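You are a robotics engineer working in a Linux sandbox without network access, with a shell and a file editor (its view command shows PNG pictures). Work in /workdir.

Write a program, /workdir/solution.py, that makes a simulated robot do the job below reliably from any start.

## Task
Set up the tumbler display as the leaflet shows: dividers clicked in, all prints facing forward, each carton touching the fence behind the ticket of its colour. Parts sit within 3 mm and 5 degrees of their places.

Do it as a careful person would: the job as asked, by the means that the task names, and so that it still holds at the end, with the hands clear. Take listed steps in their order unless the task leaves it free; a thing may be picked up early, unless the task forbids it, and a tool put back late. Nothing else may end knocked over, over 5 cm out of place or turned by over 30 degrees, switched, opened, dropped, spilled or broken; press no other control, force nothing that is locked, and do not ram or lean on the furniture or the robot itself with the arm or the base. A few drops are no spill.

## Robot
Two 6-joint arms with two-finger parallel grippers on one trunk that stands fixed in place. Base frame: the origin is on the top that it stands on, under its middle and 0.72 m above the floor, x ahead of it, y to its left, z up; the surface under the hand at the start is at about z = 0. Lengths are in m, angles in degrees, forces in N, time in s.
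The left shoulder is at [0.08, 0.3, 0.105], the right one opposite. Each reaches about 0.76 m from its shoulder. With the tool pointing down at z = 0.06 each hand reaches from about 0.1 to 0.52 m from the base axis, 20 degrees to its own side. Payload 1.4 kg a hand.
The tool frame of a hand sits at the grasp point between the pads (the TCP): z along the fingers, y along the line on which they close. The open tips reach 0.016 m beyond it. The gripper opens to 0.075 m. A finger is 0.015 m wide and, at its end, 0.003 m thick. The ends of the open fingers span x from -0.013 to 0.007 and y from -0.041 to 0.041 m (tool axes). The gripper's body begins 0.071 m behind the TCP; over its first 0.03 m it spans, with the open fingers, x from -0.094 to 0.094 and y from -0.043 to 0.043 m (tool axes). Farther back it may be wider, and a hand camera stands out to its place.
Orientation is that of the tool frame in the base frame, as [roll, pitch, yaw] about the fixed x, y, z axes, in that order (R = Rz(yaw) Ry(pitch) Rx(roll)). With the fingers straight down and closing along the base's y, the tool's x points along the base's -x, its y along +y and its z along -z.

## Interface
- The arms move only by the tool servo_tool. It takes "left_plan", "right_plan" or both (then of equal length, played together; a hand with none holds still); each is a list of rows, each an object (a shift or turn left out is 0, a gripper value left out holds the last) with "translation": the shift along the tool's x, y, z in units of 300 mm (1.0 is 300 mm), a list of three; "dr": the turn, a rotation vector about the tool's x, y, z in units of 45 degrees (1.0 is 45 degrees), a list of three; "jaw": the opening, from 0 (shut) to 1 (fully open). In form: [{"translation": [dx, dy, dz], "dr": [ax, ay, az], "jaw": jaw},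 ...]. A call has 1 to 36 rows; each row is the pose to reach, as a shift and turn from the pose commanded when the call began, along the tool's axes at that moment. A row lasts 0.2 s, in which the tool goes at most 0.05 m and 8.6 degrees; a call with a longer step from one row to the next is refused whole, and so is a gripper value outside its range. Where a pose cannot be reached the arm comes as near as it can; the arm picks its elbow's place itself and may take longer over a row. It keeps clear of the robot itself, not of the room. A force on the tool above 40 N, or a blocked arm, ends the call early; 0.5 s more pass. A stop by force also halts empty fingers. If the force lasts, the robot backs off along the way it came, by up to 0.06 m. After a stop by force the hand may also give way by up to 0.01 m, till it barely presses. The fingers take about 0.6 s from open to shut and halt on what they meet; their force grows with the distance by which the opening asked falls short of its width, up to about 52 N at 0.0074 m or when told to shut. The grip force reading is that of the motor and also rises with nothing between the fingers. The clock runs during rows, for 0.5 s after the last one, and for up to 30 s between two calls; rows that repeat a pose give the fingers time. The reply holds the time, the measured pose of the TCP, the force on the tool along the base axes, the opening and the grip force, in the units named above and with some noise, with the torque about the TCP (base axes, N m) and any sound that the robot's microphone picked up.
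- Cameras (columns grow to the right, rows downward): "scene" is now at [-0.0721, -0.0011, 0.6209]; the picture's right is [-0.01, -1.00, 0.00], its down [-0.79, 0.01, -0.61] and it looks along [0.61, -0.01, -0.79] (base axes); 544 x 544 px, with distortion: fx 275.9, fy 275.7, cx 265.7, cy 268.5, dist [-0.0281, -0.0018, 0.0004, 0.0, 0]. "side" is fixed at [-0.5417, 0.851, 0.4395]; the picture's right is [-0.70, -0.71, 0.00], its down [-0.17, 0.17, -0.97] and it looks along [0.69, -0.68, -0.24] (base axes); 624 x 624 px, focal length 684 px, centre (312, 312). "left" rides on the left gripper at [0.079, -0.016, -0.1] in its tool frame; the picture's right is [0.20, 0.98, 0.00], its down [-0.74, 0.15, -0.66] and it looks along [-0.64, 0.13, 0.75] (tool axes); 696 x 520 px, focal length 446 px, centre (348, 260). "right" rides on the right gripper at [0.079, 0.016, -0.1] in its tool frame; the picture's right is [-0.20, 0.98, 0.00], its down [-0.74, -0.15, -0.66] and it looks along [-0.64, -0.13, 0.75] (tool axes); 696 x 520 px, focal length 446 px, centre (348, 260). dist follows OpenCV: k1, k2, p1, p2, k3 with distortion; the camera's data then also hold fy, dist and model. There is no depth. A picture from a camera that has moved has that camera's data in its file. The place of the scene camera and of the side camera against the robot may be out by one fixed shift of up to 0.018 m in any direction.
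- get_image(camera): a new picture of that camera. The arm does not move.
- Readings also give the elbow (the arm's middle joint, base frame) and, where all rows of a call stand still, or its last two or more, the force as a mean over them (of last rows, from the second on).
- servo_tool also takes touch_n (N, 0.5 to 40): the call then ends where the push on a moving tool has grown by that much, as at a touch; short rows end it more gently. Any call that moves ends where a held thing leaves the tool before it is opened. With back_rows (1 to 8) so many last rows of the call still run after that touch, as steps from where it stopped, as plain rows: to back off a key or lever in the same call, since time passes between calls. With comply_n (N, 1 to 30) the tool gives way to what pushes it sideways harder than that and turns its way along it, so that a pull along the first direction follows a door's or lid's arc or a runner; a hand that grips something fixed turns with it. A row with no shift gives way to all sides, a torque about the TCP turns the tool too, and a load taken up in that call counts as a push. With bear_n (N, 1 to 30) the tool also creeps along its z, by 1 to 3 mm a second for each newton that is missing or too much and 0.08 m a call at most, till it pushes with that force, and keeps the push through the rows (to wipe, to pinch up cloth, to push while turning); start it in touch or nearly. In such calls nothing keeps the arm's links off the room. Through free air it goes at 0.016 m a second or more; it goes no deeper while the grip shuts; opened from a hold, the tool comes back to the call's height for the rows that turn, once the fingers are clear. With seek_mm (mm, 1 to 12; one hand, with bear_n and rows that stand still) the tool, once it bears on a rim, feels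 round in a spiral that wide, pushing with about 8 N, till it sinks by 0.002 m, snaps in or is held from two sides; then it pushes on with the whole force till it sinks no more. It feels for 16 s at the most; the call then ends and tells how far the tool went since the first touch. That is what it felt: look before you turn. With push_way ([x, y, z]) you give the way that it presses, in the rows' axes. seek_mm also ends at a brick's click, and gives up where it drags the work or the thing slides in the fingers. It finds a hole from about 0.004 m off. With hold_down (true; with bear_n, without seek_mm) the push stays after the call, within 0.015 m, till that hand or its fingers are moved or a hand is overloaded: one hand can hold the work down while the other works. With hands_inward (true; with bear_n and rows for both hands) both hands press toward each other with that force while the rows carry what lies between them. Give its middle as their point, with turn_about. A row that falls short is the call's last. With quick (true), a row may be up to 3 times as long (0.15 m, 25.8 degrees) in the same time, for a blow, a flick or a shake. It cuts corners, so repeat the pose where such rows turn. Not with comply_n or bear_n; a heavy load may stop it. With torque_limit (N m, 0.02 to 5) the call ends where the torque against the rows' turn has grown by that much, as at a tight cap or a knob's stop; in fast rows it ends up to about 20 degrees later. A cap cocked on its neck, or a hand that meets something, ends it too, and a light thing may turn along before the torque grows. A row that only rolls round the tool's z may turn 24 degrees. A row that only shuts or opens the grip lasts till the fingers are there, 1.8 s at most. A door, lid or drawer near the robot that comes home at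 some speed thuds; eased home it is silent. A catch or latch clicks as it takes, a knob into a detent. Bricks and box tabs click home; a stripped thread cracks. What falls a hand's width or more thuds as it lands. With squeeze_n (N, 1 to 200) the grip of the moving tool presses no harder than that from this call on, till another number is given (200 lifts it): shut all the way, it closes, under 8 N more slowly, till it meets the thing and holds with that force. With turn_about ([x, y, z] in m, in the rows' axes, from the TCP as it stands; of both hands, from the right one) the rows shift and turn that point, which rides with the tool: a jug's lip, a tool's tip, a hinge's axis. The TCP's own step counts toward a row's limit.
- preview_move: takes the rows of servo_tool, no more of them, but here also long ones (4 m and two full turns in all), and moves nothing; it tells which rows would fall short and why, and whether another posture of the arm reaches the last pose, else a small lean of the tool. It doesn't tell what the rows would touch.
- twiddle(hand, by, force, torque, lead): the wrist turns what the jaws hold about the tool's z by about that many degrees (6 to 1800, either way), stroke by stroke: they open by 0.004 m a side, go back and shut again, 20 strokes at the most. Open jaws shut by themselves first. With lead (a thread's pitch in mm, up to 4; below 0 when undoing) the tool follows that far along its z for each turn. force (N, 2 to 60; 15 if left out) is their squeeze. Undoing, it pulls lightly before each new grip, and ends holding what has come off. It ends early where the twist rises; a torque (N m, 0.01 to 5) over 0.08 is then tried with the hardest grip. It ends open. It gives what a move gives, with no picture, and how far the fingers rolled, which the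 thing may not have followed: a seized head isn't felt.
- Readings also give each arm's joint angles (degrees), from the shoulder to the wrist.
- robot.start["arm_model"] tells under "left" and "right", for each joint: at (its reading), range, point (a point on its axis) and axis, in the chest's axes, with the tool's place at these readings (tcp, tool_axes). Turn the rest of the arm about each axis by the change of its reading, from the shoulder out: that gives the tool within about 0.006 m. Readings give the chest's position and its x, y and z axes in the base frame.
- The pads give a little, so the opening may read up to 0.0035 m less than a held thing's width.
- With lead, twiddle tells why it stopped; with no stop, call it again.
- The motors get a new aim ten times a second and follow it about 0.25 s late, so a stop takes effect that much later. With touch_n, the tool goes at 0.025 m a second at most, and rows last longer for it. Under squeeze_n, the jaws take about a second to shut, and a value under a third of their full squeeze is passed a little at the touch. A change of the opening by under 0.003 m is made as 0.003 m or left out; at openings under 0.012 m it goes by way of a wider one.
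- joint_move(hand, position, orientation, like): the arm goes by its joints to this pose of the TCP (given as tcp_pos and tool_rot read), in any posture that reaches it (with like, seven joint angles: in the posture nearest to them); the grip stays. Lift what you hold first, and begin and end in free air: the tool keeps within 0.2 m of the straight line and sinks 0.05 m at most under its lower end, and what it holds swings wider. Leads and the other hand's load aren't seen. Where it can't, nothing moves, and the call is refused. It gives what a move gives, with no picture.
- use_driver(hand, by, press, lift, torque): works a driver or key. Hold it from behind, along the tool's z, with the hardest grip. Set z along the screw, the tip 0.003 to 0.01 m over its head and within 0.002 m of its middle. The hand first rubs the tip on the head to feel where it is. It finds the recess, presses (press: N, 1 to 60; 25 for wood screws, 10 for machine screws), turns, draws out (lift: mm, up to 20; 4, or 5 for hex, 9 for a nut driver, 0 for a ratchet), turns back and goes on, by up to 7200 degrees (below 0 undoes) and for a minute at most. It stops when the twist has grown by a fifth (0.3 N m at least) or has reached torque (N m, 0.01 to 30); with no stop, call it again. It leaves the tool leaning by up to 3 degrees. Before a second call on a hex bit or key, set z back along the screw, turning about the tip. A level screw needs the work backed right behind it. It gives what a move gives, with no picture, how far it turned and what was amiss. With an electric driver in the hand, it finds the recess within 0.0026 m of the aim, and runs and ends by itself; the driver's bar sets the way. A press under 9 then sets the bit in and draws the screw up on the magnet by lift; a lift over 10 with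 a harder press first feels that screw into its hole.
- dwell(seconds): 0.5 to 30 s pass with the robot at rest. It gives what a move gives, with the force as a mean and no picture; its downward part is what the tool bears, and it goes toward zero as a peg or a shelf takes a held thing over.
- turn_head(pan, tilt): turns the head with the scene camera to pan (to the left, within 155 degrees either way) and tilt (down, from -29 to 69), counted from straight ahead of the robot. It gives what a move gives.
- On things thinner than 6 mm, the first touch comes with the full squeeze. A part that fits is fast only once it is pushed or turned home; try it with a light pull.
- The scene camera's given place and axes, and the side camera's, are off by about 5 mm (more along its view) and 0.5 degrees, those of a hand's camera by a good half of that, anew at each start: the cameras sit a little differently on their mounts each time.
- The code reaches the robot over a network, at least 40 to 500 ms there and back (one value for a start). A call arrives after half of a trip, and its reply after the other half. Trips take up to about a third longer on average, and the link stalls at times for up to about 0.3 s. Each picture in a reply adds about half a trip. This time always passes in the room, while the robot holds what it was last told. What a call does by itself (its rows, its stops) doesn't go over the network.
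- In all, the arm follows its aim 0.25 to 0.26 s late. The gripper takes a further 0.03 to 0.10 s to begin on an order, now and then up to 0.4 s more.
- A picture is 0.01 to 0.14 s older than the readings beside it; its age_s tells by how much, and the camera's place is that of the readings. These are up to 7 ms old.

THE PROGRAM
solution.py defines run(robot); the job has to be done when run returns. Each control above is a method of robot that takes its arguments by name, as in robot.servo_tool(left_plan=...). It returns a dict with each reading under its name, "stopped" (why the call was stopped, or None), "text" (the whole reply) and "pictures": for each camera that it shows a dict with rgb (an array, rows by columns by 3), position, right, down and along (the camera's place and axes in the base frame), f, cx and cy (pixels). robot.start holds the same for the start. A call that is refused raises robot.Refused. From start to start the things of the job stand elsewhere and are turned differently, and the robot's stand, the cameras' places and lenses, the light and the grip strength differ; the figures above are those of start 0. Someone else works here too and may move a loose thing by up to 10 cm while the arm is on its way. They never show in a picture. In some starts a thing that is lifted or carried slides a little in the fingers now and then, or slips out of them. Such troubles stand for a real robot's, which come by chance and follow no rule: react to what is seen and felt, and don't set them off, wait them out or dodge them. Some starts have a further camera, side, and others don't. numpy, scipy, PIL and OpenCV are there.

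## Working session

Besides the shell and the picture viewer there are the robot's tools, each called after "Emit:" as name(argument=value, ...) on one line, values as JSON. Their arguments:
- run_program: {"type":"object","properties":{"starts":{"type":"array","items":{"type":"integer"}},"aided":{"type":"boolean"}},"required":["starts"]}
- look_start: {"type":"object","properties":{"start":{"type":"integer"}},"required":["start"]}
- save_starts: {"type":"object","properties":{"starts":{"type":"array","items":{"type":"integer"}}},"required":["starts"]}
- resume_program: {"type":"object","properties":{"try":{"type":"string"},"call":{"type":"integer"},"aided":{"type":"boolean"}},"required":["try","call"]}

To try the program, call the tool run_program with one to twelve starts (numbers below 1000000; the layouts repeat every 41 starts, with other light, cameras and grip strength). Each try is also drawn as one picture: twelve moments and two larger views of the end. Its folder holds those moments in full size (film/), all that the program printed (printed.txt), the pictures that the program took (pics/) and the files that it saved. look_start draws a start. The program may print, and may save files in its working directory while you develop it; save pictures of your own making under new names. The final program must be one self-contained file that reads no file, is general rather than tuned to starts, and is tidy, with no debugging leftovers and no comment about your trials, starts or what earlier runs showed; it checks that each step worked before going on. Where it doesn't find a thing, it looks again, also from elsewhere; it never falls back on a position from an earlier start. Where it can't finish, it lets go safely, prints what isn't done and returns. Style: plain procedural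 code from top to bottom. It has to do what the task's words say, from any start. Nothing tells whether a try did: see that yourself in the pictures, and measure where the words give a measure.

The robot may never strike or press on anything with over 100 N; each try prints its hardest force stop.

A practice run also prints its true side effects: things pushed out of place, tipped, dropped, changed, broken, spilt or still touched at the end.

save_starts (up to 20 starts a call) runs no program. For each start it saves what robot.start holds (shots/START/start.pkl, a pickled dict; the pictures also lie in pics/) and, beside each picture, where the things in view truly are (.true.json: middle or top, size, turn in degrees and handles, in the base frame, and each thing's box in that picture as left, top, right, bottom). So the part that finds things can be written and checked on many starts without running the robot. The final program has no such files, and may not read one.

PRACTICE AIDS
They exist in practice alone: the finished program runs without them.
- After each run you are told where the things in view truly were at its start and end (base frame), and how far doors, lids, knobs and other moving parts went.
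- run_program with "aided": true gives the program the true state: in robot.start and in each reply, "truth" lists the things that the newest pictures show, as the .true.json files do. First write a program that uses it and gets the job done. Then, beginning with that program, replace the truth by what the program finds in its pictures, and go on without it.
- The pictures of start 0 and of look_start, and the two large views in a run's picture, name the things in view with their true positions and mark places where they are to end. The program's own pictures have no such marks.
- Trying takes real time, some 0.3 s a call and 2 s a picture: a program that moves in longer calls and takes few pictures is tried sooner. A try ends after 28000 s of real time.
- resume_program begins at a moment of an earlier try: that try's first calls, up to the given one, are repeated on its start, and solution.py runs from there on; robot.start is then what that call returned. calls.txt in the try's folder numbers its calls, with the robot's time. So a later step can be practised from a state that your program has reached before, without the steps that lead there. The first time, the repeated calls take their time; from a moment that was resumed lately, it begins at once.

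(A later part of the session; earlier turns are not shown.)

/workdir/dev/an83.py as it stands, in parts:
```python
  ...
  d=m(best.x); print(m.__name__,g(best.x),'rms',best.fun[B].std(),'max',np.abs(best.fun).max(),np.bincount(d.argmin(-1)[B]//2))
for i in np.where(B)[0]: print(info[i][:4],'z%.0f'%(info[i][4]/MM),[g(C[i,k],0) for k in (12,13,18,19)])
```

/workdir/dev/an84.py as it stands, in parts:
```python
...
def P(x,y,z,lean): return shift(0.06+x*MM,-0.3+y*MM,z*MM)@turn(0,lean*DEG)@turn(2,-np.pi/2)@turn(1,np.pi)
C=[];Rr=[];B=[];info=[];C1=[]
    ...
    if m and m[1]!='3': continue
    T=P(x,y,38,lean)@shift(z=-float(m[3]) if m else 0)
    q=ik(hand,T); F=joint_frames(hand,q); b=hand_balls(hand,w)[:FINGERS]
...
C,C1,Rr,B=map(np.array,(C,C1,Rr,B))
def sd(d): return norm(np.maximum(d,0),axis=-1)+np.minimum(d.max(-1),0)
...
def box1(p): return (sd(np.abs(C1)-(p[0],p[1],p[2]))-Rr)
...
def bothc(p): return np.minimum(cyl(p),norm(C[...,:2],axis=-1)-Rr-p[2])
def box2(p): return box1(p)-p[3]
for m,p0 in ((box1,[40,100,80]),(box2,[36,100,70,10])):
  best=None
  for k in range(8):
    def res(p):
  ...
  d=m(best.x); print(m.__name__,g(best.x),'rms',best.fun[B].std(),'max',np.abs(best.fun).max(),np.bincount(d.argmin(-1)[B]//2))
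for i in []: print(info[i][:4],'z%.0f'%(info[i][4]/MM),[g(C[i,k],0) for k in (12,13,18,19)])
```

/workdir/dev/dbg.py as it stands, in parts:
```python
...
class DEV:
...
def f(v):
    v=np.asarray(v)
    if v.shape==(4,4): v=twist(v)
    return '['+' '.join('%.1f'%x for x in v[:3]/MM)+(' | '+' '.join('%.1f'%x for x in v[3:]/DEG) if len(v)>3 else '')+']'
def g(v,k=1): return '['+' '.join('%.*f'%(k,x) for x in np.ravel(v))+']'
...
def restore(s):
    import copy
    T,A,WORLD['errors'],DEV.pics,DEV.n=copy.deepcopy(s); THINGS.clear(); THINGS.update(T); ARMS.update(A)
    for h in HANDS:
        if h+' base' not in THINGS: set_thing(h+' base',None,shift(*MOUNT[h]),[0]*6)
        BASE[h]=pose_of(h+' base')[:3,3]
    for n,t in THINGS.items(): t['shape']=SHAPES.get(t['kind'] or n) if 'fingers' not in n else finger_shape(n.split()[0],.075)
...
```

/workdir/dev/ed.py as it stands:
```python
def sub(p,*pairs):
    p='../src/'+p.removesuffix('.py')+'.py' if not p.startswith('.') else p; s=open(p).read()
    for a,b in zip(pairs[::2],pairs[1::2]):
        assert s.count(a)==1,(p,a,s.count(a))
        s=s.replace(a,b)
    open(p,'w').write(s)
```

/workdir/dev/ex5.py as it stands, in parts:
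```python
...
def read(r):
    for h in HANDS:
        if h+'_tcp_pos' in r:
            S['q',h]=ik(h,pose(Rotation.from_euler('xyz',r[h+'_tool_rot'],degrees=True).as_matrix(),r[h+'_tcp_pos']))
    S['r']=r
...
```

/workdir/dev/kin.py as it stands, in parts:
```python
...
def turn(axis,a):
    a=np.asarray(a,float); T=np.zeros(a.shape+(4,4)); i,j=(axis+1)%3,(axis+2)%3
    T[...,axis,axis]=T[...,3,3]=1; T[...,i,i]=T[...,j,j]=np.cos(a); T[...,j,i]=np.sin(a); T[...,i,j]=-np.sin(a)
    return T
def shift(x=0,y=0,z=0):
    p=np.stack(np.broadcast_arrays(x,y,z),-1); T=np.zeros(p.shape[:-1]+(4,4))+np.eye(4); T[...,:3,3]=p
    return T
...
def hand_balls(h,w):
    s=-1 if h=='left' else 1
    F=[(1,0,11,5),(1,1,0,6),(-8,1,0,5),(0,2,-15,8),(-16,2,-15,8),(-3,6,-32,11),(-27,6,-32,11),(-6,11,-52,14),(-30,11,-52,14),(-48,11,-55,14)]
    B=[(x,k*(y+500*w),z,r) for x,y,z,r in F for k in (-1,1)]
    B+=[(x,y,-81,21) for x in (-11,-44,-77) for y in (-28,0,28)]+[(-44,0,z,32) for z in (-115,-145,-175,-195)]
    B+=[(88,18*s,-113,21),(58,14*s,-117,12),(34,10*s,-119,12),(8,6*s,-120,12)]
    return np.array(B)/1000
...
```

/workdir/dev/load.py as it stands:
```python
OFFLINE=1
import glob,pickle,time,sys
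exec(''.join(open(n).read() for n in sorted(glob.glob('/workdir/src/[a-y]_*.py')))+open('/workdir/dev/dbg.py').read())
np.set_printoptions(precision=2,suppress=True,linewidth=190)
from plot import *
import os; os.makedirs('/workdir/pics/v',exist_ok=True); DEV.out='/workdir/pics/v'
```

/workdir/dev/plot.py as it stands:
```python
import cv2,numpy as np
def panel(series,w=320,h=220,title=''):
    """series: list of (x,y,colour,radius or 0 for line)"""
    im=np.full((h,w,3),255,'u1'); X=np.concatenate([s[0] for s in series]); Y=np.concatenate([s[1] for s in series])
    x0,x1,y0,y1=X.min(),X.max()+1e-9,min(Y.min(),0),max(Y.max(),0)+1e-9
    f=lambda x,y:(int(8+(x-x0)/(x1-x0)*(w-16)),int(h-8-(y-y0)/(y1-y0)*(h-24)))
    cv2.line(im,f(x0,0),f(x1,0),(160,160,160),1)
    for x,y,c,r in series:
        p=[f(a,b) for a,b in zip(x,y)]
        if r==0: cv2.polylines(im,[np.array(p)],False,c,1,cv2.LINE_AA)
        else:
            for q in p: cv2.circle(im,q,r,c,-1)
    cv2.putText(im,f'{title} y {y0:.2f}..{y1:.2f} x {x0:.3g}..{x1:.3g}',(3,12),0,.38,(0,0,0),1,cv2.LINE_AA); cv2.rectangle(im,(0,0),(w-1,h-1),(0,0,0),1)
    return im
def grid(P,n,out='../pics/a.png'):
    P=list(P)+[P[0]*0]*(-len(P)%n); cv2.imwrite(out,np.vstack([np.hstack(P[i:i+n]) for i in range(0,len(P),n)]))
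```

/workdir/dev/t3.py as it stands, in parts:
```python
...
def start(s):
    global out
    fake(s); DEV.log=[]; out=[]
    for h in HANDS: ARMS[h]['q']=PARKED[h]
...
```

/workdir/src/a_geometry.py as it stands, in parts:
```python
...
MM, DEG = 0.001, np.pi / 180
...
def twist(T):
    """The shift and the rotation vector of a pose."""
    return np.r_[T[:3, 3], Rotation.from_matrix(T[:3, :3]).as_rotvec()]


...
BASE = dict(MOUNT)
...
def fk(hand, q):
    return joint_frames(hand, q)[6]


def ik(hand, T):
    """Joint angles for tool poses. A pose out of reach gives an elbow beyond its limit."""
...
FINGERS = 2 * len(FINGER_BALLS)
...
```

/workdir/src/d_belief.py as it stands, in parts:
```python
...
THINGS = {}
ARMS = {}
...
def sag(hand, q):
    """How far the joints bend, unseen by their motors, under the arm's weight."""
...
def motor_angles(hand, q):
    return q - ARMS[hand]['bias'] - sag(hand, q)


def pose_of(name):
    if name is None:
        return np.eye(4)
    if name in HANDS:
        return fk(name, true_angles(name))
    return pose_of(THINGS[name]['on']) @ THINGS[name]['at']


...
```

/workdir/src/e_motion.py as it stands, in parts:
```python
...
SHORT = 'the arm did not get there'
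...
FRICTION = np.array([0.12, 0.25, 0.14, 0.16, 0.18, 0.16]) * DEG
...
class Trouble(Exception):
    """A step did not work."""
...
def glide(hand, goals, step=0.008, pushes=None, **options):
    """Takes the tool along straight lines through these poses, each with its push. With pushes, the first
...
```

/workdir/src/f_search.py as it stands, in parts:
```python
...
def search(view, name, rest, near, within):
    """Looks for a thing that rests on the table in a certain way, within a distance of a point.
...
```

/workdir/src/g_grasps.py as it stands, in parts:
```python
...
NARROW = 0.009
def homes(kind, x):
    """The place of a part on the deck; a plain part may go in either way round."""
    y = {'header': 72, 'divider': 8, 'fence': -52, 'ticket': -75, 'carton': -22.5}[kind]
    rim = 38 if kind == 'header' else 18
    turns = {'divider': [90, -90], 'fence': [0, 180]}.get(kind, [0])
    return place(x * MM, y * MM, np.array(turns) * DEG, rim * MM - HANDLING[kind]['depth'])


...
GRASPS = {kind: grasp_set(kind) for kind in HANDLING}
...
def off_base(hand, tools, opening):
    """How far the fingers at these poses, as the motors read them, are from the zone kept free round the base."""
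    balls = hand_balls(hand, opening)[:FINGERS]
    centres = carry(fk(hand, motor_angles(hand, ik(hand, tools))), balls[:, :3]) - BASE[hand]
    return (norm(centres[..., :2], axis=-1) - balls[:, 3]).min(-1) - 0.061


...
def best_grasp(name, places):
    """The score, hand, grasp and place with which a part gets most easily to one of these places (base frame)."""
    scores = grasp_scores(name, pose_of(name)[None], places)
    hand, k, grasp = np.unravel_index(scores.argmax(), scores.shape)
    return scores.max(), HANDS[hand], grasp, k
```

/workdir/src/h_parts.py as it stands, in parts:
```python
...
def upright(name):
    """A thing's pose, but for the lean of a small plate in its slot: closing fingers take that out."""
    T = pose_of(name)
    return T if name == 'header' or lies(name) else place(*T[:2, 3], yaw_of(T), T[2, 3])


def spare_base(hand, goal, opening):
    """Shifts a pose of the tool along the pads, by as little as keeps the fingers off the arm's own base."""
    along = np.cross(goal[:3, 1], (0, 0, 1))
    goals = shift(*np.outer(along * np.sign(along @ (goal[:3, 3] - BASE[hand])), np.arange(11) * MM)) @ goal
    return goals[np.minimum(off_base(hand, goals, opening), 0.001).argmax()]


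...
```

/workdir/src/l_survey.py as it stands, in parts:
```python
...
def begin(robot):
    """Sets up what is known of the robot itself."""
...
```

```bash
cd /workdir/dev; python3 - <<'E'
s=open('an84.py').read()
s=s.replace("    T=P(x,y,38","    if y>-50 or (y>-65 and lean==0): continue\n    T=P(x,y,38")
s=s.replace("def box2(p): return box1(p)-p[3]","def box2(p): return box1(p)-p[3]\ndef cyl2(p): return sd(np.stack([np.hypot(C1[...,0]-p[0],C1[...,1]-p[1])-p[2],C1[...,2]-p[3]],-1))-Rr")
s=s.replace("(box2,[36,100,70,10]))","(box2,[36,100,55,10]),(cyl2,[0,-60,45,60]))").replace("range(8)","range(20)")
s=s.replace("for i in []: print","for i in np.where(B)[0]: print").replace("[g(C[i,k],0) for k in (12,13,18,19)]","[g(C1[i,k],0) for k in (0,2,6)],g(d[i].min())")
open('an84.py','w').write(s)
E
python3 an84.py
```

```text
box1 [39.1 92.2 61.3] rms 1.5786987620450772 max 4.811259948938314 [26  7  0  9  3  0  2  1]
box2 [18.4 78.6 49.1 23.8] rms 1.2907027777003528 max 3.533838768100278 [31  7  1  5  4]
cyl2 [-6.3 -71.2 47.6 60.8] rms 0.729164943041665 max 3.0134537591460564 [27  7  0 13  1]
(0.02, 0, 48, -75) z76 ['[38 -74 65]', '[37 -74 76]', '[36 -75 91]'] [-0.8]
(0.02, 0, 52, -75) z76 ['[42 -74 65]', '[41 -74 76]', '[40 -75 91]'] [-0.8]
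(0.02, 0, 56, -75) z73 ['[46 -74 62]', '[45 -74 73]', '[44 -75 88]'] [-0.1]
(0.02, 0, 60, -75) z51 ['[50 -74 40]', '[49 -74 51]', '[48 -75 66]'] [0.6]
(0.02, 0, 48, -90) z76 ['[38 -89 65]', '[37 -89 76]', '[36 -90 91]'] [-0.8]
(0.02, 0, 52, -90) z76 ['[42 -89 65]', '[41 -89 76]', '[40 -90 91]'] [0.7]
(0.02, 0, 56, -90) z53 ['[46 -89 42]', '[45 -89 53]', '[44 -90 68]'] [0.7]
(0.02, 0, 48, -105) z44 ['[38 -104 33]', '[37 -104 44]', '[36 -105 59]'] [-1.4]
(0.02, 15, 48, -60) z77 ['[38 -67 66]', '[37 -69 77]', '[36 -74 91]'] [0.4]
(0.02, 15, 52, -60) z77 ['[42 -67 66]', '[41 -69 77]', '[40 -74 91]'] [0.5]
(0.02, 15, 56, -60) z75 ['[46 -66 64]', '[45 -69 75]', '[44 -74 89]'] [1.1]
(0.02, 15, 60, -60) z52 ['[50 -60 41]', '[49 -63 52]', '[48 -68 66]'] [0.1]
(0.02, 15, 48, -75) z77 ['[38 -82 66]', '[37 -84 77]', '[36 -89 91]'] [0.4]
(0.02, 15, 52, -75) z76 ['[42 -81 65]', '[41 -84 76]', '[40 -89 90]'] [-0.2]
(0.02, 15, 56, -75) z69 ['[46 -79 59]', '[45 -82 69]', '[44 -87 83]'] [0.4]
(0.02, 15, 60, -75) z51 ['[50 -75 40]', '[49 -77 51]', '[48 -82 65]'] [0.9]
(0.02, 15, 48, -90) z74 ['[38 -96 63]', '[37 -99 74]', '[36 -103 88]'] [-1.0]
(0.02, 15, 52, -90) z67 ['[42 -94 57]', '[41 -97 67]', '[40 -102 81]'] [0.8]
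(0.02, 15, 56, -90) z47 ['[46 -89 36]', '[45 -91 47]', '[44 -96 61]'] [0.6]
(0.02, 30, 48, -60) z77 ['[38 -76 68]', '[37 -82 77]', '[36 -90 90]'] [2.1]
(0.02, 30, 52, -60) z76 ['[42 -76 67]', '[41 -81 77]', '[40 -90 89]'] [1.3]
(0.02, 30, 56, -60) z72 ['[46 -73 63]', '[45 -79 72]', '[44 -87 85]'] [0.1]
(0.02, 30, 60, -60) z51 ['[50 -61 42]', '[49 -67 51]', '[48 -75 64]'] [-0.4]
(0.02, 30, 48, -75) z74 ['[38 -90 65]', '[37 -95 75]', '[36 -104 87]'] [-0.5]
(0.02, 30, 52, -75) z72 ['[42 -88 63]', '[41 -94 72]', '[40 -102 85]'] [-0.9]
(0.02, 30, 56, -75) z61 ['[46 -82 51]', '[45 -87 61]', '[44 -96 74]'] [0.2]
(0.02, 30, 60, -75) z43 ['[50 -72 34]', '[49 -77 44]', '[48 -86 56]'] [0.6]
(0.02, 30, 48, -90) z68 ['[38 -101 59]', '[37 -107 69]', '[36 -115 81]'] [0.9]
(0.02, 30, 52, -90) z56 ['[42 -94 47]', '[41 -100 57]', '[40 -108 69]'] [0.9]
(0.009, 0, 48, -75) z76 ['[43 -74 65]', '[42 -74 76]', '[41 -75 91]'] [-0.2]
(0.009, 0, 52, -75) z62 ['[48 -74 51]', '[46 -74 62]', '[46 -75 77]'] [-0.6]
(0.009, 0, 56, -75) z44 ['[51 -74 33]', '[50 -74 44]', '[49 -75 59]'] [0.4]
(0.009, 0, 48, -90) z68 ['[43 -89 57]', '[42 -89 68]', '[41 -90 83]'] [0.3]
(0.009, 0, 52, -90) z44 ['[48 -89 33]', '[46 -89 44]', '[46 -90 59]'] [-0.4]
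(0.009, 15, 48, -60) z77 ['[43 -67 66]', '[42 -69 77]', '[41 -74 91]'] [1.0]
(0.009, 15, 52, -60) z63 ['[48 -63 53]', '[46 -66 63]', '[46 -71 78]'] [0.1]
(0.009, 15, 56, -60) z45 ['[51 -58 34]', '[50 -61 45]', '[49 -66 59]'] [0.5]
(0.009, 15, 48, -75) z74 ['[43 -81 63]', '[42 -84 74]', '[41 -88 88]'] [-1.0]
(0.009, 15, 52, -75) z59 ['[48 -77 49]', '[46 -80 60]', '[46 -85 74]'] [-0.1]
(0.009, 15, 56, -75) z44 ['[51 -73 33]', '[50 -76 44]', '[49 -80 58]'] [1.0]
(0.009, 15, 48, -90) z56 ['[43 -91 46]', '[42 -94 57]', '[41 -99 71]'] [0.3]
(0.009, 15, 52, -90) z42 ['[48 -87 31]', '[46 -90 42]', '[46 -95 56]'] [1.4]
(0.009, 30, 48, -60) z75 ['[43 -75 66]', '[42 -81 76]', '[41 -89 88]'] [0.9]
(0.009, 30, 52, -60) z61 ['[48 -67 51]', '[46 -72 61]', '[46 -81 74]'] [-0.8]
(0.009, 30, 56, -60) z45 ['[51 -58 36]', '[50 -63 45]', '[49 -72 58]'] [0.2]
(0.009, 30, 48, -75) z69 ['[43 -87 60]', '[42 -92 70]', '[41 -101 82]'] [-0.4]
(0.009, 30, 52, -75) z51 ['[48 -76 42]', '[46 -82 51]', '[46 -90 64]'] [0.2]
(0.009, 30, 48, -90) z47 ['[43 -89 38]', '[42 -94 47]', '[41 -103 60]'] [0.2]
```

```bash
cd /workdir; cp -r src src_bak16; cd dev; python3 - <<'E'
from ed import sub
sub('g_grasps','''    """How far the fingers at these poses, as the motors read them, are from the zone kept free round the base."""
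    balls = hand_balls(hand, opening)[:FINGERS]
    centres = carry(fk(hand, motor_angles(hand, ik(hand, tools))), balls[:, :3]) - BASE[hand]
    return (norm(centres[..., :2], axis=-1) - balls[:, 3]).min(-1) - 0.061
''','''    """How far the fingers at these poses, as the motors read them, are from the zones that the robot keeps free
    round the arm's base and over the ends of its foot plate."""
    balls = hand_balls(hand, opening)[:FINGERS]
    x, y, z = np.moveaxis(carry(fk(hand, motor_angles(hand, ik(hand, tools))), balls[:, :3]) - BASE[hand], -1, 0)
    beside, above = np.hypot(x + 0.006, np.abs(y) - 0.071) - 0.048, z + 0.044
    plate = np.where(above > 0, np.hypot(np.maximum(beside, 0), above), beside)
    return (np.minimum(np.hypot(x, y) - 0.061, plate) - balls[:, 3]).min(-1)
''','''    room = off_base(hand, poses[0], NARROW) + 0.008 * (np.abs(GRASPS[kind][0][:, 0, 3]) > 0.02)
''','''    room = off_base(hand, poses[0], NARROW) + 0.005 + 0.004 * (np.abs(GRASPS[kind][0][:, 0, 3]) > 0.02)
''')
sub('h_parts','''    """Shifts a pose of the tool along the pads, by as little as keeps the fingers off the arm's own base."""
    along = np.cross(goal[:3, 1], (0, 0, 1))
    goals = shift(*np.outer(along * np.sign(along @ (goal[:3, 3] - BASE[hand])), np.arange(11) * MM)) @ goal
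    return goals[np.minimum(off_base(hand, goals, opening), 0.001).argmax()]
''','''    """Shifts a pose of the tool along the pads and across them, by as little as keeps the fingers off the arm's base."""
    ways = np.array([np.cross(goal[:3, 1], (0, 0, 1)), goal[:3, 1]])
    steps = np.mgrid[:11, :4:0.5].reshape(2, -1).T * MM
    goals = shift(*((steps * np.sign(ways @ (goal[:3, 3] - BASE[hand]))) @ ways).T) @ goal
    return goals[(20 * np.minimum(off_base(hand, goals, opening), 0.001) - steps @ (1, 3)).argmax()]
''','''        goals = [upright(name) @ grasp @ shift(*away[:3, 3] * k) for k in (ahead + 0.4, ahead)]
        if glide(hand, [spare_base(hand, goal, opening) for goal in goals]):
            raise Trouble(f'the hand met something on its way to the {name}')
''','''        goals = [spare_base(hand, upright(name) @ grasp @ shift(*away[:3, 3] * (ahead + k)), opening)
                 for k in (0.4, 0.2, 0)]
        stop = glide(hand, goals)
        if stop == SHORT:
            take_aim(hand)
        if stop and (stop != SHORT or not near(pose_of(hand), goals[-1], 0.005)):
            raise Trouble(f'the hand met something on its way to the {name}')
''')
sub('e_motion','''def travel(hand, goal, opening=None):
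    """Takes the arm to these true joint angles. The fingers shut to an opening before it, or open to it after.
    Rows only tell steps, so the motors' aim drifts from the one on record; where the arm comes to rest shows how far."""
''','''def take_aim(hand):
    """Works out the motors' aim from where the arm rests in free air."""
    ARMS[hand]['aim'] = ARMS[hand]['q'] + FRICTION * ARMS[hand]['lead']


def travel(hand, goal, opening=None):
    """Takes the arm to these true joint angles. The fingers shut to an opening before it, or open to it after.
    Rows only tell steps, so the motors' aim drifts from the one on record; where the arm stops shows how far."""
''','''        miss = twist(inv(fk(hand, goal)) @ pose_of(hand))
        arrived = not stop and norm(miss[:3]) < 0.01 and norm(miss[3:]) < 4 * DEG
        DEV.say('    arrive', f(miss))  #D
''','''        arrived = not stop and near(pose_of(hand), fk(hand, goal), 0.01)
        DEV.say('    arrive', f(inv(fk(hand, goal)) @ pose_of(hand)))  #D
''','''            arm['aim'] = arm['q'] + FRICTION * arm['lead']
        if arrived''','''            take_aim(hand)
        if arrived''')
sub('a_geometry','''def carry(T, points):''','''def near(A, B, within):
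    """Tells whether two poses are this close, and turned much the same."""
    miss = twist(inv(A) @ B)
    return norm(miss[:3]) < within and norm(miss[3:]) < 4 * DEG


def carry(T, points):''')
E
cat > an85.py <<'E'
from load import *
out=pickle.load(open('/workdir/runs/057_start0/prev.pkl','rb'))
class R: start=pickle.load(open('/workdir/shots/6/start.pkl','rb'))
begin(R)
hand='right'
def P(x,y,z,lean): return shift(0.06+x*MM,-0.3+y*MM,z*MM)@turn(0,lean*DEG)@turn(2,-np.pi/2)@turn(1,np.pi)
for w,lean,x,y,t in out:
    m=re.search(r'row (\d): (.*?)short by ([\d.]+)',t)
    if m and m[1]!='3' or y<-50: continue
    T=P(x,y,38,lean)@shift(z=-float(m[3]) if m else 0); q=ik(hand,T)
    print(w,lean,x,y,bool(m),f(T[:3,3]),g(off_base(hand,fk(hand,q+sag(hand,q)),w)/MM))
for run,k in (('056_start2999',4),('056_start3009',3)):
    restore(pickle.load(open(f'/workdir/runs/{run}/trouble{k}.pkl','rb'))[-1][1])
    for n in ('ticket 1','ticket 2','ticket 3'):
        THINGS[n].pop('tried',None)
        s,h,c,_=best_grasp(n,pose_of('deck')@homes('ticket',-66))
        G=upright(n)@GRASPS['ticket'][0][c]; away=GRASPS['ticket'][2][c]
        print(n,f(pose_of(n)),'%.2f'%s,h,f(GRASPS['ticket'][0][c]),g(off_base(h,G,.02)/MM),g(off_base(h,G,NARROW)/MM),[f((spare_base(h,T,NARROW)-T)[:3,3]) for T in [G@shift(*away[:3,3]*k) for k in (1,.7,.4,0)]])
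E
python3 an85.py
```

```text
0.02 15 60 -45 True [120.0 -355.9 78.6] [6.1]
0.02 15 64 -45 True [124.0 -355.1 75.7] [8.4]
0.02 30 48 -45 True [108.0 -367.5 77.0] [1.9]
0.02 30 52 -45 True [112.0 -367.0 76.1] [1.2]
0.02 30 56 -45 True [116.0 -366.0 74.4] [1.8]
0.02 30 60 -45 True [120.0 -356.0 57.1] [-1.6]
0.02 30 64 -45 True [124.0 -350.5 47.5] [-1.8]
0.009 15 56 -45 True [116.0 -356.1 79.5] [7.4]
0.009 15 60 -45 True [120.0 -354.1 71.8] [8.8]
0.009 15 64 -45 True [124.0 -351.2 61.2] [10.0]
0.009 30 48 -45 True [108.0 -367.0 76.1] [1.6]
0.009 30 52 -45 True [112.0 -362.5 68.3] [0.6]
0.009 30 56 -45 True [116.0 -353.5 52.7] [-1.1]
0.009 30 60 -45 True [120.0 -348.0 43.2] [-1.2]
0.009 30 64 -45 False [124.0 -345.0 38.0] [0.2]
ticket 1 [122.7 -442.7 5.0 | 0.2 -0.2 -90.3] 0.50 right [0.0 0.0 36.2 | -0.0 -172.5 -0.0] [36.7] [40.1] ['[0.0 0.0 0.0]', '[0.0 0.0 0.0]', '[0.0 0.0 0.0]', '[0.0 0.0 0.0]']
ticket 2 [122.6 -380.5 4.6 | -0.2 0.5 -90.3] 0.50 right [0.0 0.0 36.2 | -0.0 -172.5 -0.0] [-3.0] [2.4] ['[0.0 0.0 0.0]', '[0.0 0.0 0.0]', '[0.0 0.0 0.0]', '[0.0 0.0 0.0]']
ticket 3 [123.1 -318.5 5.0 | -0.1 0.1 -90.3] -inf left [-6.0 0.0 31.8 | 0.0 120.0 0.0] [450.9] [451.2] ['[0.0 0.0 0.0]', '[0.0 0.0 0.0]', '[0.0 0.0 0.0]', '[0.0 0.0 0.0]']
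ticket 1 [121.7 -446.6 5.2 | 0.3 -0.1 -90.4] 0.71 right [0.0 0.0 36.2 | -0.0 -172.5 -0.0] [31.5] [35.1] ['[0.0 0.0 0.0]', '[0.0 0.0 0.0]', '[0.0 0.0 0.0]', '[0.0 0.0 0.0]']
ticket 2 [121.9 -383.9 4.5 | -0.3 0.5 -90.3] 0.67 right [0.0 0.0 36.2 | -0.0 -172.5 -0.0] [-1.8] [3.7] ['[0.0 0.0 0.0]', '[0.0 0.0 0.0]', '[0.0 0.0 0.0]', '[0.0 0.0 0.0]']
ticket 3 [122.6 -321.8 4.9 | -0.3 0.4 -90.5] -inf left [-6.0 0.0 31.8 | 0.0 120.0 0.0] [427.3] [428.2] ['[0.0 0.0 0.0]', '[0.0 0.0 0.0]', '[0.0 0.0 0.0]', '[0.0 0.0 0.0]']
```

```bash
cd /workdir; grep -n "RAISE\|PLAN\|TURN\|ends" runs/056_start3005/out.txt | cut -c1-200 | tail -40; n=$(grep -n "RAISE 2" runs/056_start3005/out.txt | cut -d: -f1); sed -n $((n-25)),$((n+50))p runs/056_start3005/out.txt | cut -c1-200; cat dev/plot.py | head -40
```

```text
293:PLAN header 0 0.7471750424326837 right [80.0 -0.0 130.0 | -151.8 0.0 96.7]
360:PLAN divider 2 -99 0.8386875342375864 left [-12.0 0.0 35.7 | 0.0 157.5 0.0]
426:PLAN divider 3 -33 0.9081632653061225 left [0.0 0.0 35.0 | 0.0 150.0 0.0]
492:PLAN divider 4 33 0.9081632653061225 left [0.0 0.0 35.0 | 0.0 150.0 0.0]
555:PLAN divider 1 99 0.7163506326059503 left [-24.0 0.0 35.7 | 0.0 157.5 0.0]
622:PLAN fence 0 0.5977058970146246 left [49.5 0.0 33.2 | -0.0 -172.5 -0.0]
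694:TURN yellow carton left [427.4 -34.9 0.0 | 0.0 0.0 175.2]
713:PLAN yellow carton -66 1.0065051020408164 right [0.0 0.0 88.3 | -170.4 0.0 57.9]
808:TURN pink carton right [416.0 -58.0 0.0 | 0.0 0.0 158.1]
827:PLAN pink carton 0 0.980446587811629 right [0.0 0.0 88.3 | -170.4 0.0 57.9]
926:TURN blue carton left [360.7 -45.5 0.0 | 0.0 0.0 163.9]
945:PLAN blue carton 66 1.0065051020408164 right [0.0 0.0 88.3 | -170.4 0.0 57.9]
961:RAISE 2 the blue carton slipped out of the fingers @ find_lane approach travel drive send check_grips call 754
978:  ends blue carton -0.41671473
985:  ends blue carton 0.25677478
992:  ends blue carton -0.36592066
999:  ends blue carton 0.5369574
1000:RAISE 3 no hand can stand the blue carton up @ run run set_up persist do_step stand_up call 779
1014:  ends blue carton -0.4410392
1021:  ends blue carton -0.51364267
1022:RAISE 4 no hand can stand the blue carton up @ run run set_up persist do_step stand_up call 791
1036:  ends blue carton 0.052240387
1043:  ends blue carton -1.1187146
1044:RAISE 5 no hand can stand the blue carton up @ run run set_up persist do_step stand_up call 803
1058:  ends blue carton -0.52427053
1059:RAISE 6 no hand can stand the blue carton up @ run run set_up persist do_step stand_up call 811
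1073:  ends blue carton -0.049575895
1080:  ends blue carton 0.33536726
1087:  ends blue carton 0.9281247
1088:RAISE 7 no hand can stand the blue carton up @ run run set_up persist do_step stand_up call 827
1102:  ends blue carton 0
1109:  ends blue carton 0.013995051
1116:  ends blue carton 0.23513609
1123:  ends blue carton 0.5590404
1124:RAISE 8 no hand can stand the blue carton up @ run run set_up persist do_step stand_up call 847
1138:  ends blue carton 0.41042638
1145:  ends blue carton 0.3146746
1152:  ends blue carton 0.85089135
1153:RAISE 9 no hand can stand the blue carton up @ run run set_up persist do_step stand_up call 863
1155:RAISE 10 no hand can stand the blue carton up @ _run_code <module> run run set_up persist call 863
  gripped 0.0554 [-0.7 0.4 1.2 | -0.1 0.2 0.1]
    v277 left  blue carton ok 0.97/75 z=1.3 [-0.5 -0.2 0.9 | 0.1 -0.5 -0.3]
    travel left 3 gap [26 82 79 72 37] [25.9] [-51 31 63 67 -13 -34] [0] room [26]
    arrive [-0.5 -0.4 1.0 | 0.1 0.3 0.4]
    v278 left  blue carton ok 0.98/77 z=4.1 [-2.3 0.0 -3.6 | -0.1 1.9 -0.0]
    v279 scene blue carton ok 0.83/103 z=1.3 [-1.9 1.8 -0.8 | -0.4 0.0 0.5]
  set [-1.4 1.4 -1.1 | 0.1 0.4 0.1] [ 0.7 -2.4  2.3]
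    v280 left  blue carton ok 0.97/116 z=1.5 [3.1 0.0 -0.9 | -0.6 -0.6 -0.4]
    v281 scene blue carton ok 0.78/93 z=1.7 [2.3 -1.5 -0.0 | -0.0 -0.0 0.5]
PLAN blue carton 66 1.0065051020408164 right [0.0 0.0 88.3 | -170.4 0.0 57.9]
    travel left 3 gap [20 72 84 105 52] [20.0] [25 -30 72 48 0 0] [0] room [20]
    arrive [-1.0 0.1 -4.4 | 0.3 -0.3 -0.3]
    standoff [12 41] [-11 3 29] [181 174] [22 13]
    travel right 0 gap [50 126 129 120 41] [41.3] [57 13 81 73 36 69] [0] room [41]
    arrive [-0.1 1.7 -3.0 | -0.6 -0.1 0.1]
    v282 right blue carton ok 0.97/107 z=1.7 [-1.5 3.2 -0.4 | -0.1 0.5 -1.2]
    offlook blue carton [0.4 -2.0 0.9] base [-3.9 -4.1 4.5] bias [0.6 -0.2 -0.7 -1.8 0.0 -0.5]
    travel right 3 gap [43 75 69 47 13] [12.7] [56 13 89 65 35 67] [0] room [13]
    arrive [-2.4 -0.4 -1.6 | -0.3 0.0 -0.2]
    v283 right blue carton ok 0.92/117 z=1.4 [-0.8 1.1 0.1 | 0.1 -0.3 -0.3]
    v284 right blue carton ok 0.97/121 z=0.6 [0.5 0.4 -0.1 | 0.1 0.0 -0.1]
  gripped 0.0554 [1.4 1.2 1.1 | 0.1 0.1 -0.1]
    v285 right blue carton ok 0.97/48 z=0.7 [-0.7 0.0 0.7 | -0.1 0.1 0.2]
    standoff [19 42] [9 -22 19] [189 183] [31 24]
    travel right 3 gap [25 89 113 88 42] [25.4] [42 14 78 62 -40 -53] [0] room [25]
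RAISE 2 the blue carton slipped out of the fingers @ find_lane approach travel drive send check_grips call 754
Trouble: the blue carton slipped out of the fingers
    travel right 0 gap [104 124 128 103 52] [51.9] [-25 -30 72 48 0 0] [0] room [121]
    arrive [2.6 -0.0 -0.2 | 0.3 0.0 -0.3]
    v286 scene deck ok 0.61/419 z=0.1 [-0.0 0.0 0.0 | 0.0 0.0 -0.0]
    v286 scene leaflet stand ok 0.91/592 z=0.4 [0.0 -0.0 0.0 | 0.0 0.0 0.0]
    v286 scene blue carton MISS 0.26/231 z=1.5 [-3.4 -1.1 0.0 | 0.0 -0.0 0.2]
  find blue carton False [0.26 0.26 0.26] [307.7 -192.4 0.0 | 0.0 0.0 -34.3]
  find blue carton True [0.61 0.61 0.59] [411.7 -146.3 28.0 | -34.4 -106.8 106.8]
    v287 scene blue carton ok 0.88/230 z=0.1 [0.3 0.0 0.5 | -0.0 0.3 0.0]
    v288 scene deck ok 0.60/419 z=0.1 [-0.0 0.0 0.0 | 0.0 0.0 -0.0]
    v288 scene leaflet stand ok 0.92/579 z=0.4 [0.0 -0.0 0.0 | 0.0 0.0 0.0]
    v288 scene blue carton ok 0.88/231 z=0.1 [-0.1 0.0 -0.0 | -0.0 0.0 0.0]
    watch right ('blue carton',) 200 [1.28 1.46 1.46]
    travel right 0 gap [52 123 85 75 55] [51.7] [-6 -14 122 51 -26 32] [0] room [55]
    arrive [0.7 -0.0 -1.3 | -0.0 0.1 -0.1]
    v289 right blue carton ok 0.95/231 z=1.1 [-2.3 1.5 -3.5 | -0.0 -0.1 0.7]
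  ends blue carton -0.41671473
    travel right 0 gap [58 69 78 123 52] [51.9] [-25 -30 72 48 0 0] [0] room [58]
    arrive [-1.9 -1.1 2.5 | 0.4 0.1 0.3]
    watch left ('blue carton',) 200 [2.00 2.01 2.04]
    travel left 0 gap [47 114 98 53 61] [47.2] [-69 26 84 31 -24 -62] [0] room [53]
    arrive [-4.3 -3.7 -0.8 | 0.1 0.0 -0.4]
    v290 left  blue carton ok 0.89/189 z=1.1 [-2.0 -1.8 -3.1 | 0.3 -0.7 0.5]
  ends blue carton 0.25677478
    travel left 0 gap [59 53 98 114 52] [51.9] [25 -30 72 48 0 0] [0] room [53]
    arrive [1.0 1.2 -4.4 | -0.0 0.1 -0.2]
    watch right ('blue carton',) 200 [1.41 1.43 1.48]
    travel right 0 gap [52 109 96 84 91] [51.9] [12 -17 113 79 -10 -100] [0] room [83]
    arrive [0.1 -0.2 0.2 | -0.1 -0.0 -0.2]
    v291 right blue carton ok 0.94/179 z=0.7 [2.0 -0.6 -1.8 | -0.1 -0.4 -0.2]
  ends blue carton -0.36592066
    travel right 0 gap [91 83 96 109 52] [51.9] [-25 -30 72 48 0 0] [0] room [83]
    arrive [-0.9 1.0 -3.6 | -0.1 -0.3 0.0]
    watch left ('blue carton',) 200 [1.66 2.22 2.31]
    travel left 0 gap [48 109 85 60 52] [47.6] [-62 48 38 79 -7 -91] [0] room [48]
    arrive [-2.3 0.1 -2.3 | 0.3 -0.2 -0.0]
    v292 left  blue carton ok 0.95/218 z=1.2 [1.7 2.0 0.0 | -0.5 0.4 0.1]
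  ends blue carton 0.5369574
RAISE 3 no hand can stand the blue carton up @ run run set_up persist do_step stand_up call 779
Trouble: no hand can stand the blue carton up
    travel left 0 gap [53 61 84 107 52] [49.7] [25 -30 72 48 0 0] [0] room [50]
    arrive [-0.4 -0.8 -1.0 | 0.0 0.0 0.1]
    v293 scene deck ok 0.61/419 z=0.1 [-0.0 0.0 0.0 | 0.0 0.0 -0.0]
    v293 scene leaflet stand ok 0.93/579 z=0.4 [0.0 -0.0 0.0 | 0.0 0.0 0.0]
    v293 scene blue carton ok 0.88/231 z=0.1 [-0.0 0.0 -0.0 | -0.0 -0.0 0.0]
    v294 scene deck ok 0.60/418 z=0.1 [-0.0 0.0 0.0 | 0.0 0.0 -0.0]
    v294 scene leaflet stand ok 0.93/579 z=0.3 [0.0 -0.0 0.0 | 0.0 0.0 0.0]
    v294 scene blue carton ok 0.88/231 z=0.1 [0.0 0.0 0.0 | -0.0 -0.0 0.0]
    watch right ('blue carton',) 200 [1.25 1.47 1.47]
    travel right 0 gap [49 118 67 56 42] [42.3] [4 13 87 79 -29 -12] [0] room [42]
import cv2,numpy as np
def panel(series,w=320,h=220,title=''):
    """series: list of (x,y,colour,radius or 0 for line)"""
    im=np.full((h,w,3),255,'u1'); X=np.concatenate([s[0] for s in series]); Y=np.concatenate([s[1] for s in series])
    x0,x1,y0,y1=X.min(),X.max()+1e-9,min(Y.min(),0),max(Y.max(),0)+1e-9
    f=lambda x,y:(int(8+(x-x0)/(x1-x0)*(w-16)),int(h-8-(y-y0)/(y1-y0)*(h-24)))
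    cv2.line(im,f(x0,0),f(x1,0),(160,160,160),1)
    for x,y,c,r in series:
        p=[f(a,b) for a,b in zip(x,y)]
        if r==0: cv2.polylines(im,[np.array(p)],False,c,1,cv2.LINE_AA)
        else:
            for q in p: cv2.circle(im,q,r,c,-1)
    cv2.putText(im,f'{title} y {y0:.2f}..{y1:.2f} x {x0:.3g}..{x1:.3g}',(3,12),0,.38,(0,0,0),1,cv2.LINE_AA); cv2.rectangle(im,(0,0),(w-1,h-1),(0,0,0),1)
    return im
def grid(P,n,out='../pics/a.png'):
    P=list(P)+[P[0]*0]*(-len(P)%n); cv2.imwrite(out,np.vstack([np.hstack(P[i:i+n]) for i in range(0,len(P),n)]))
```

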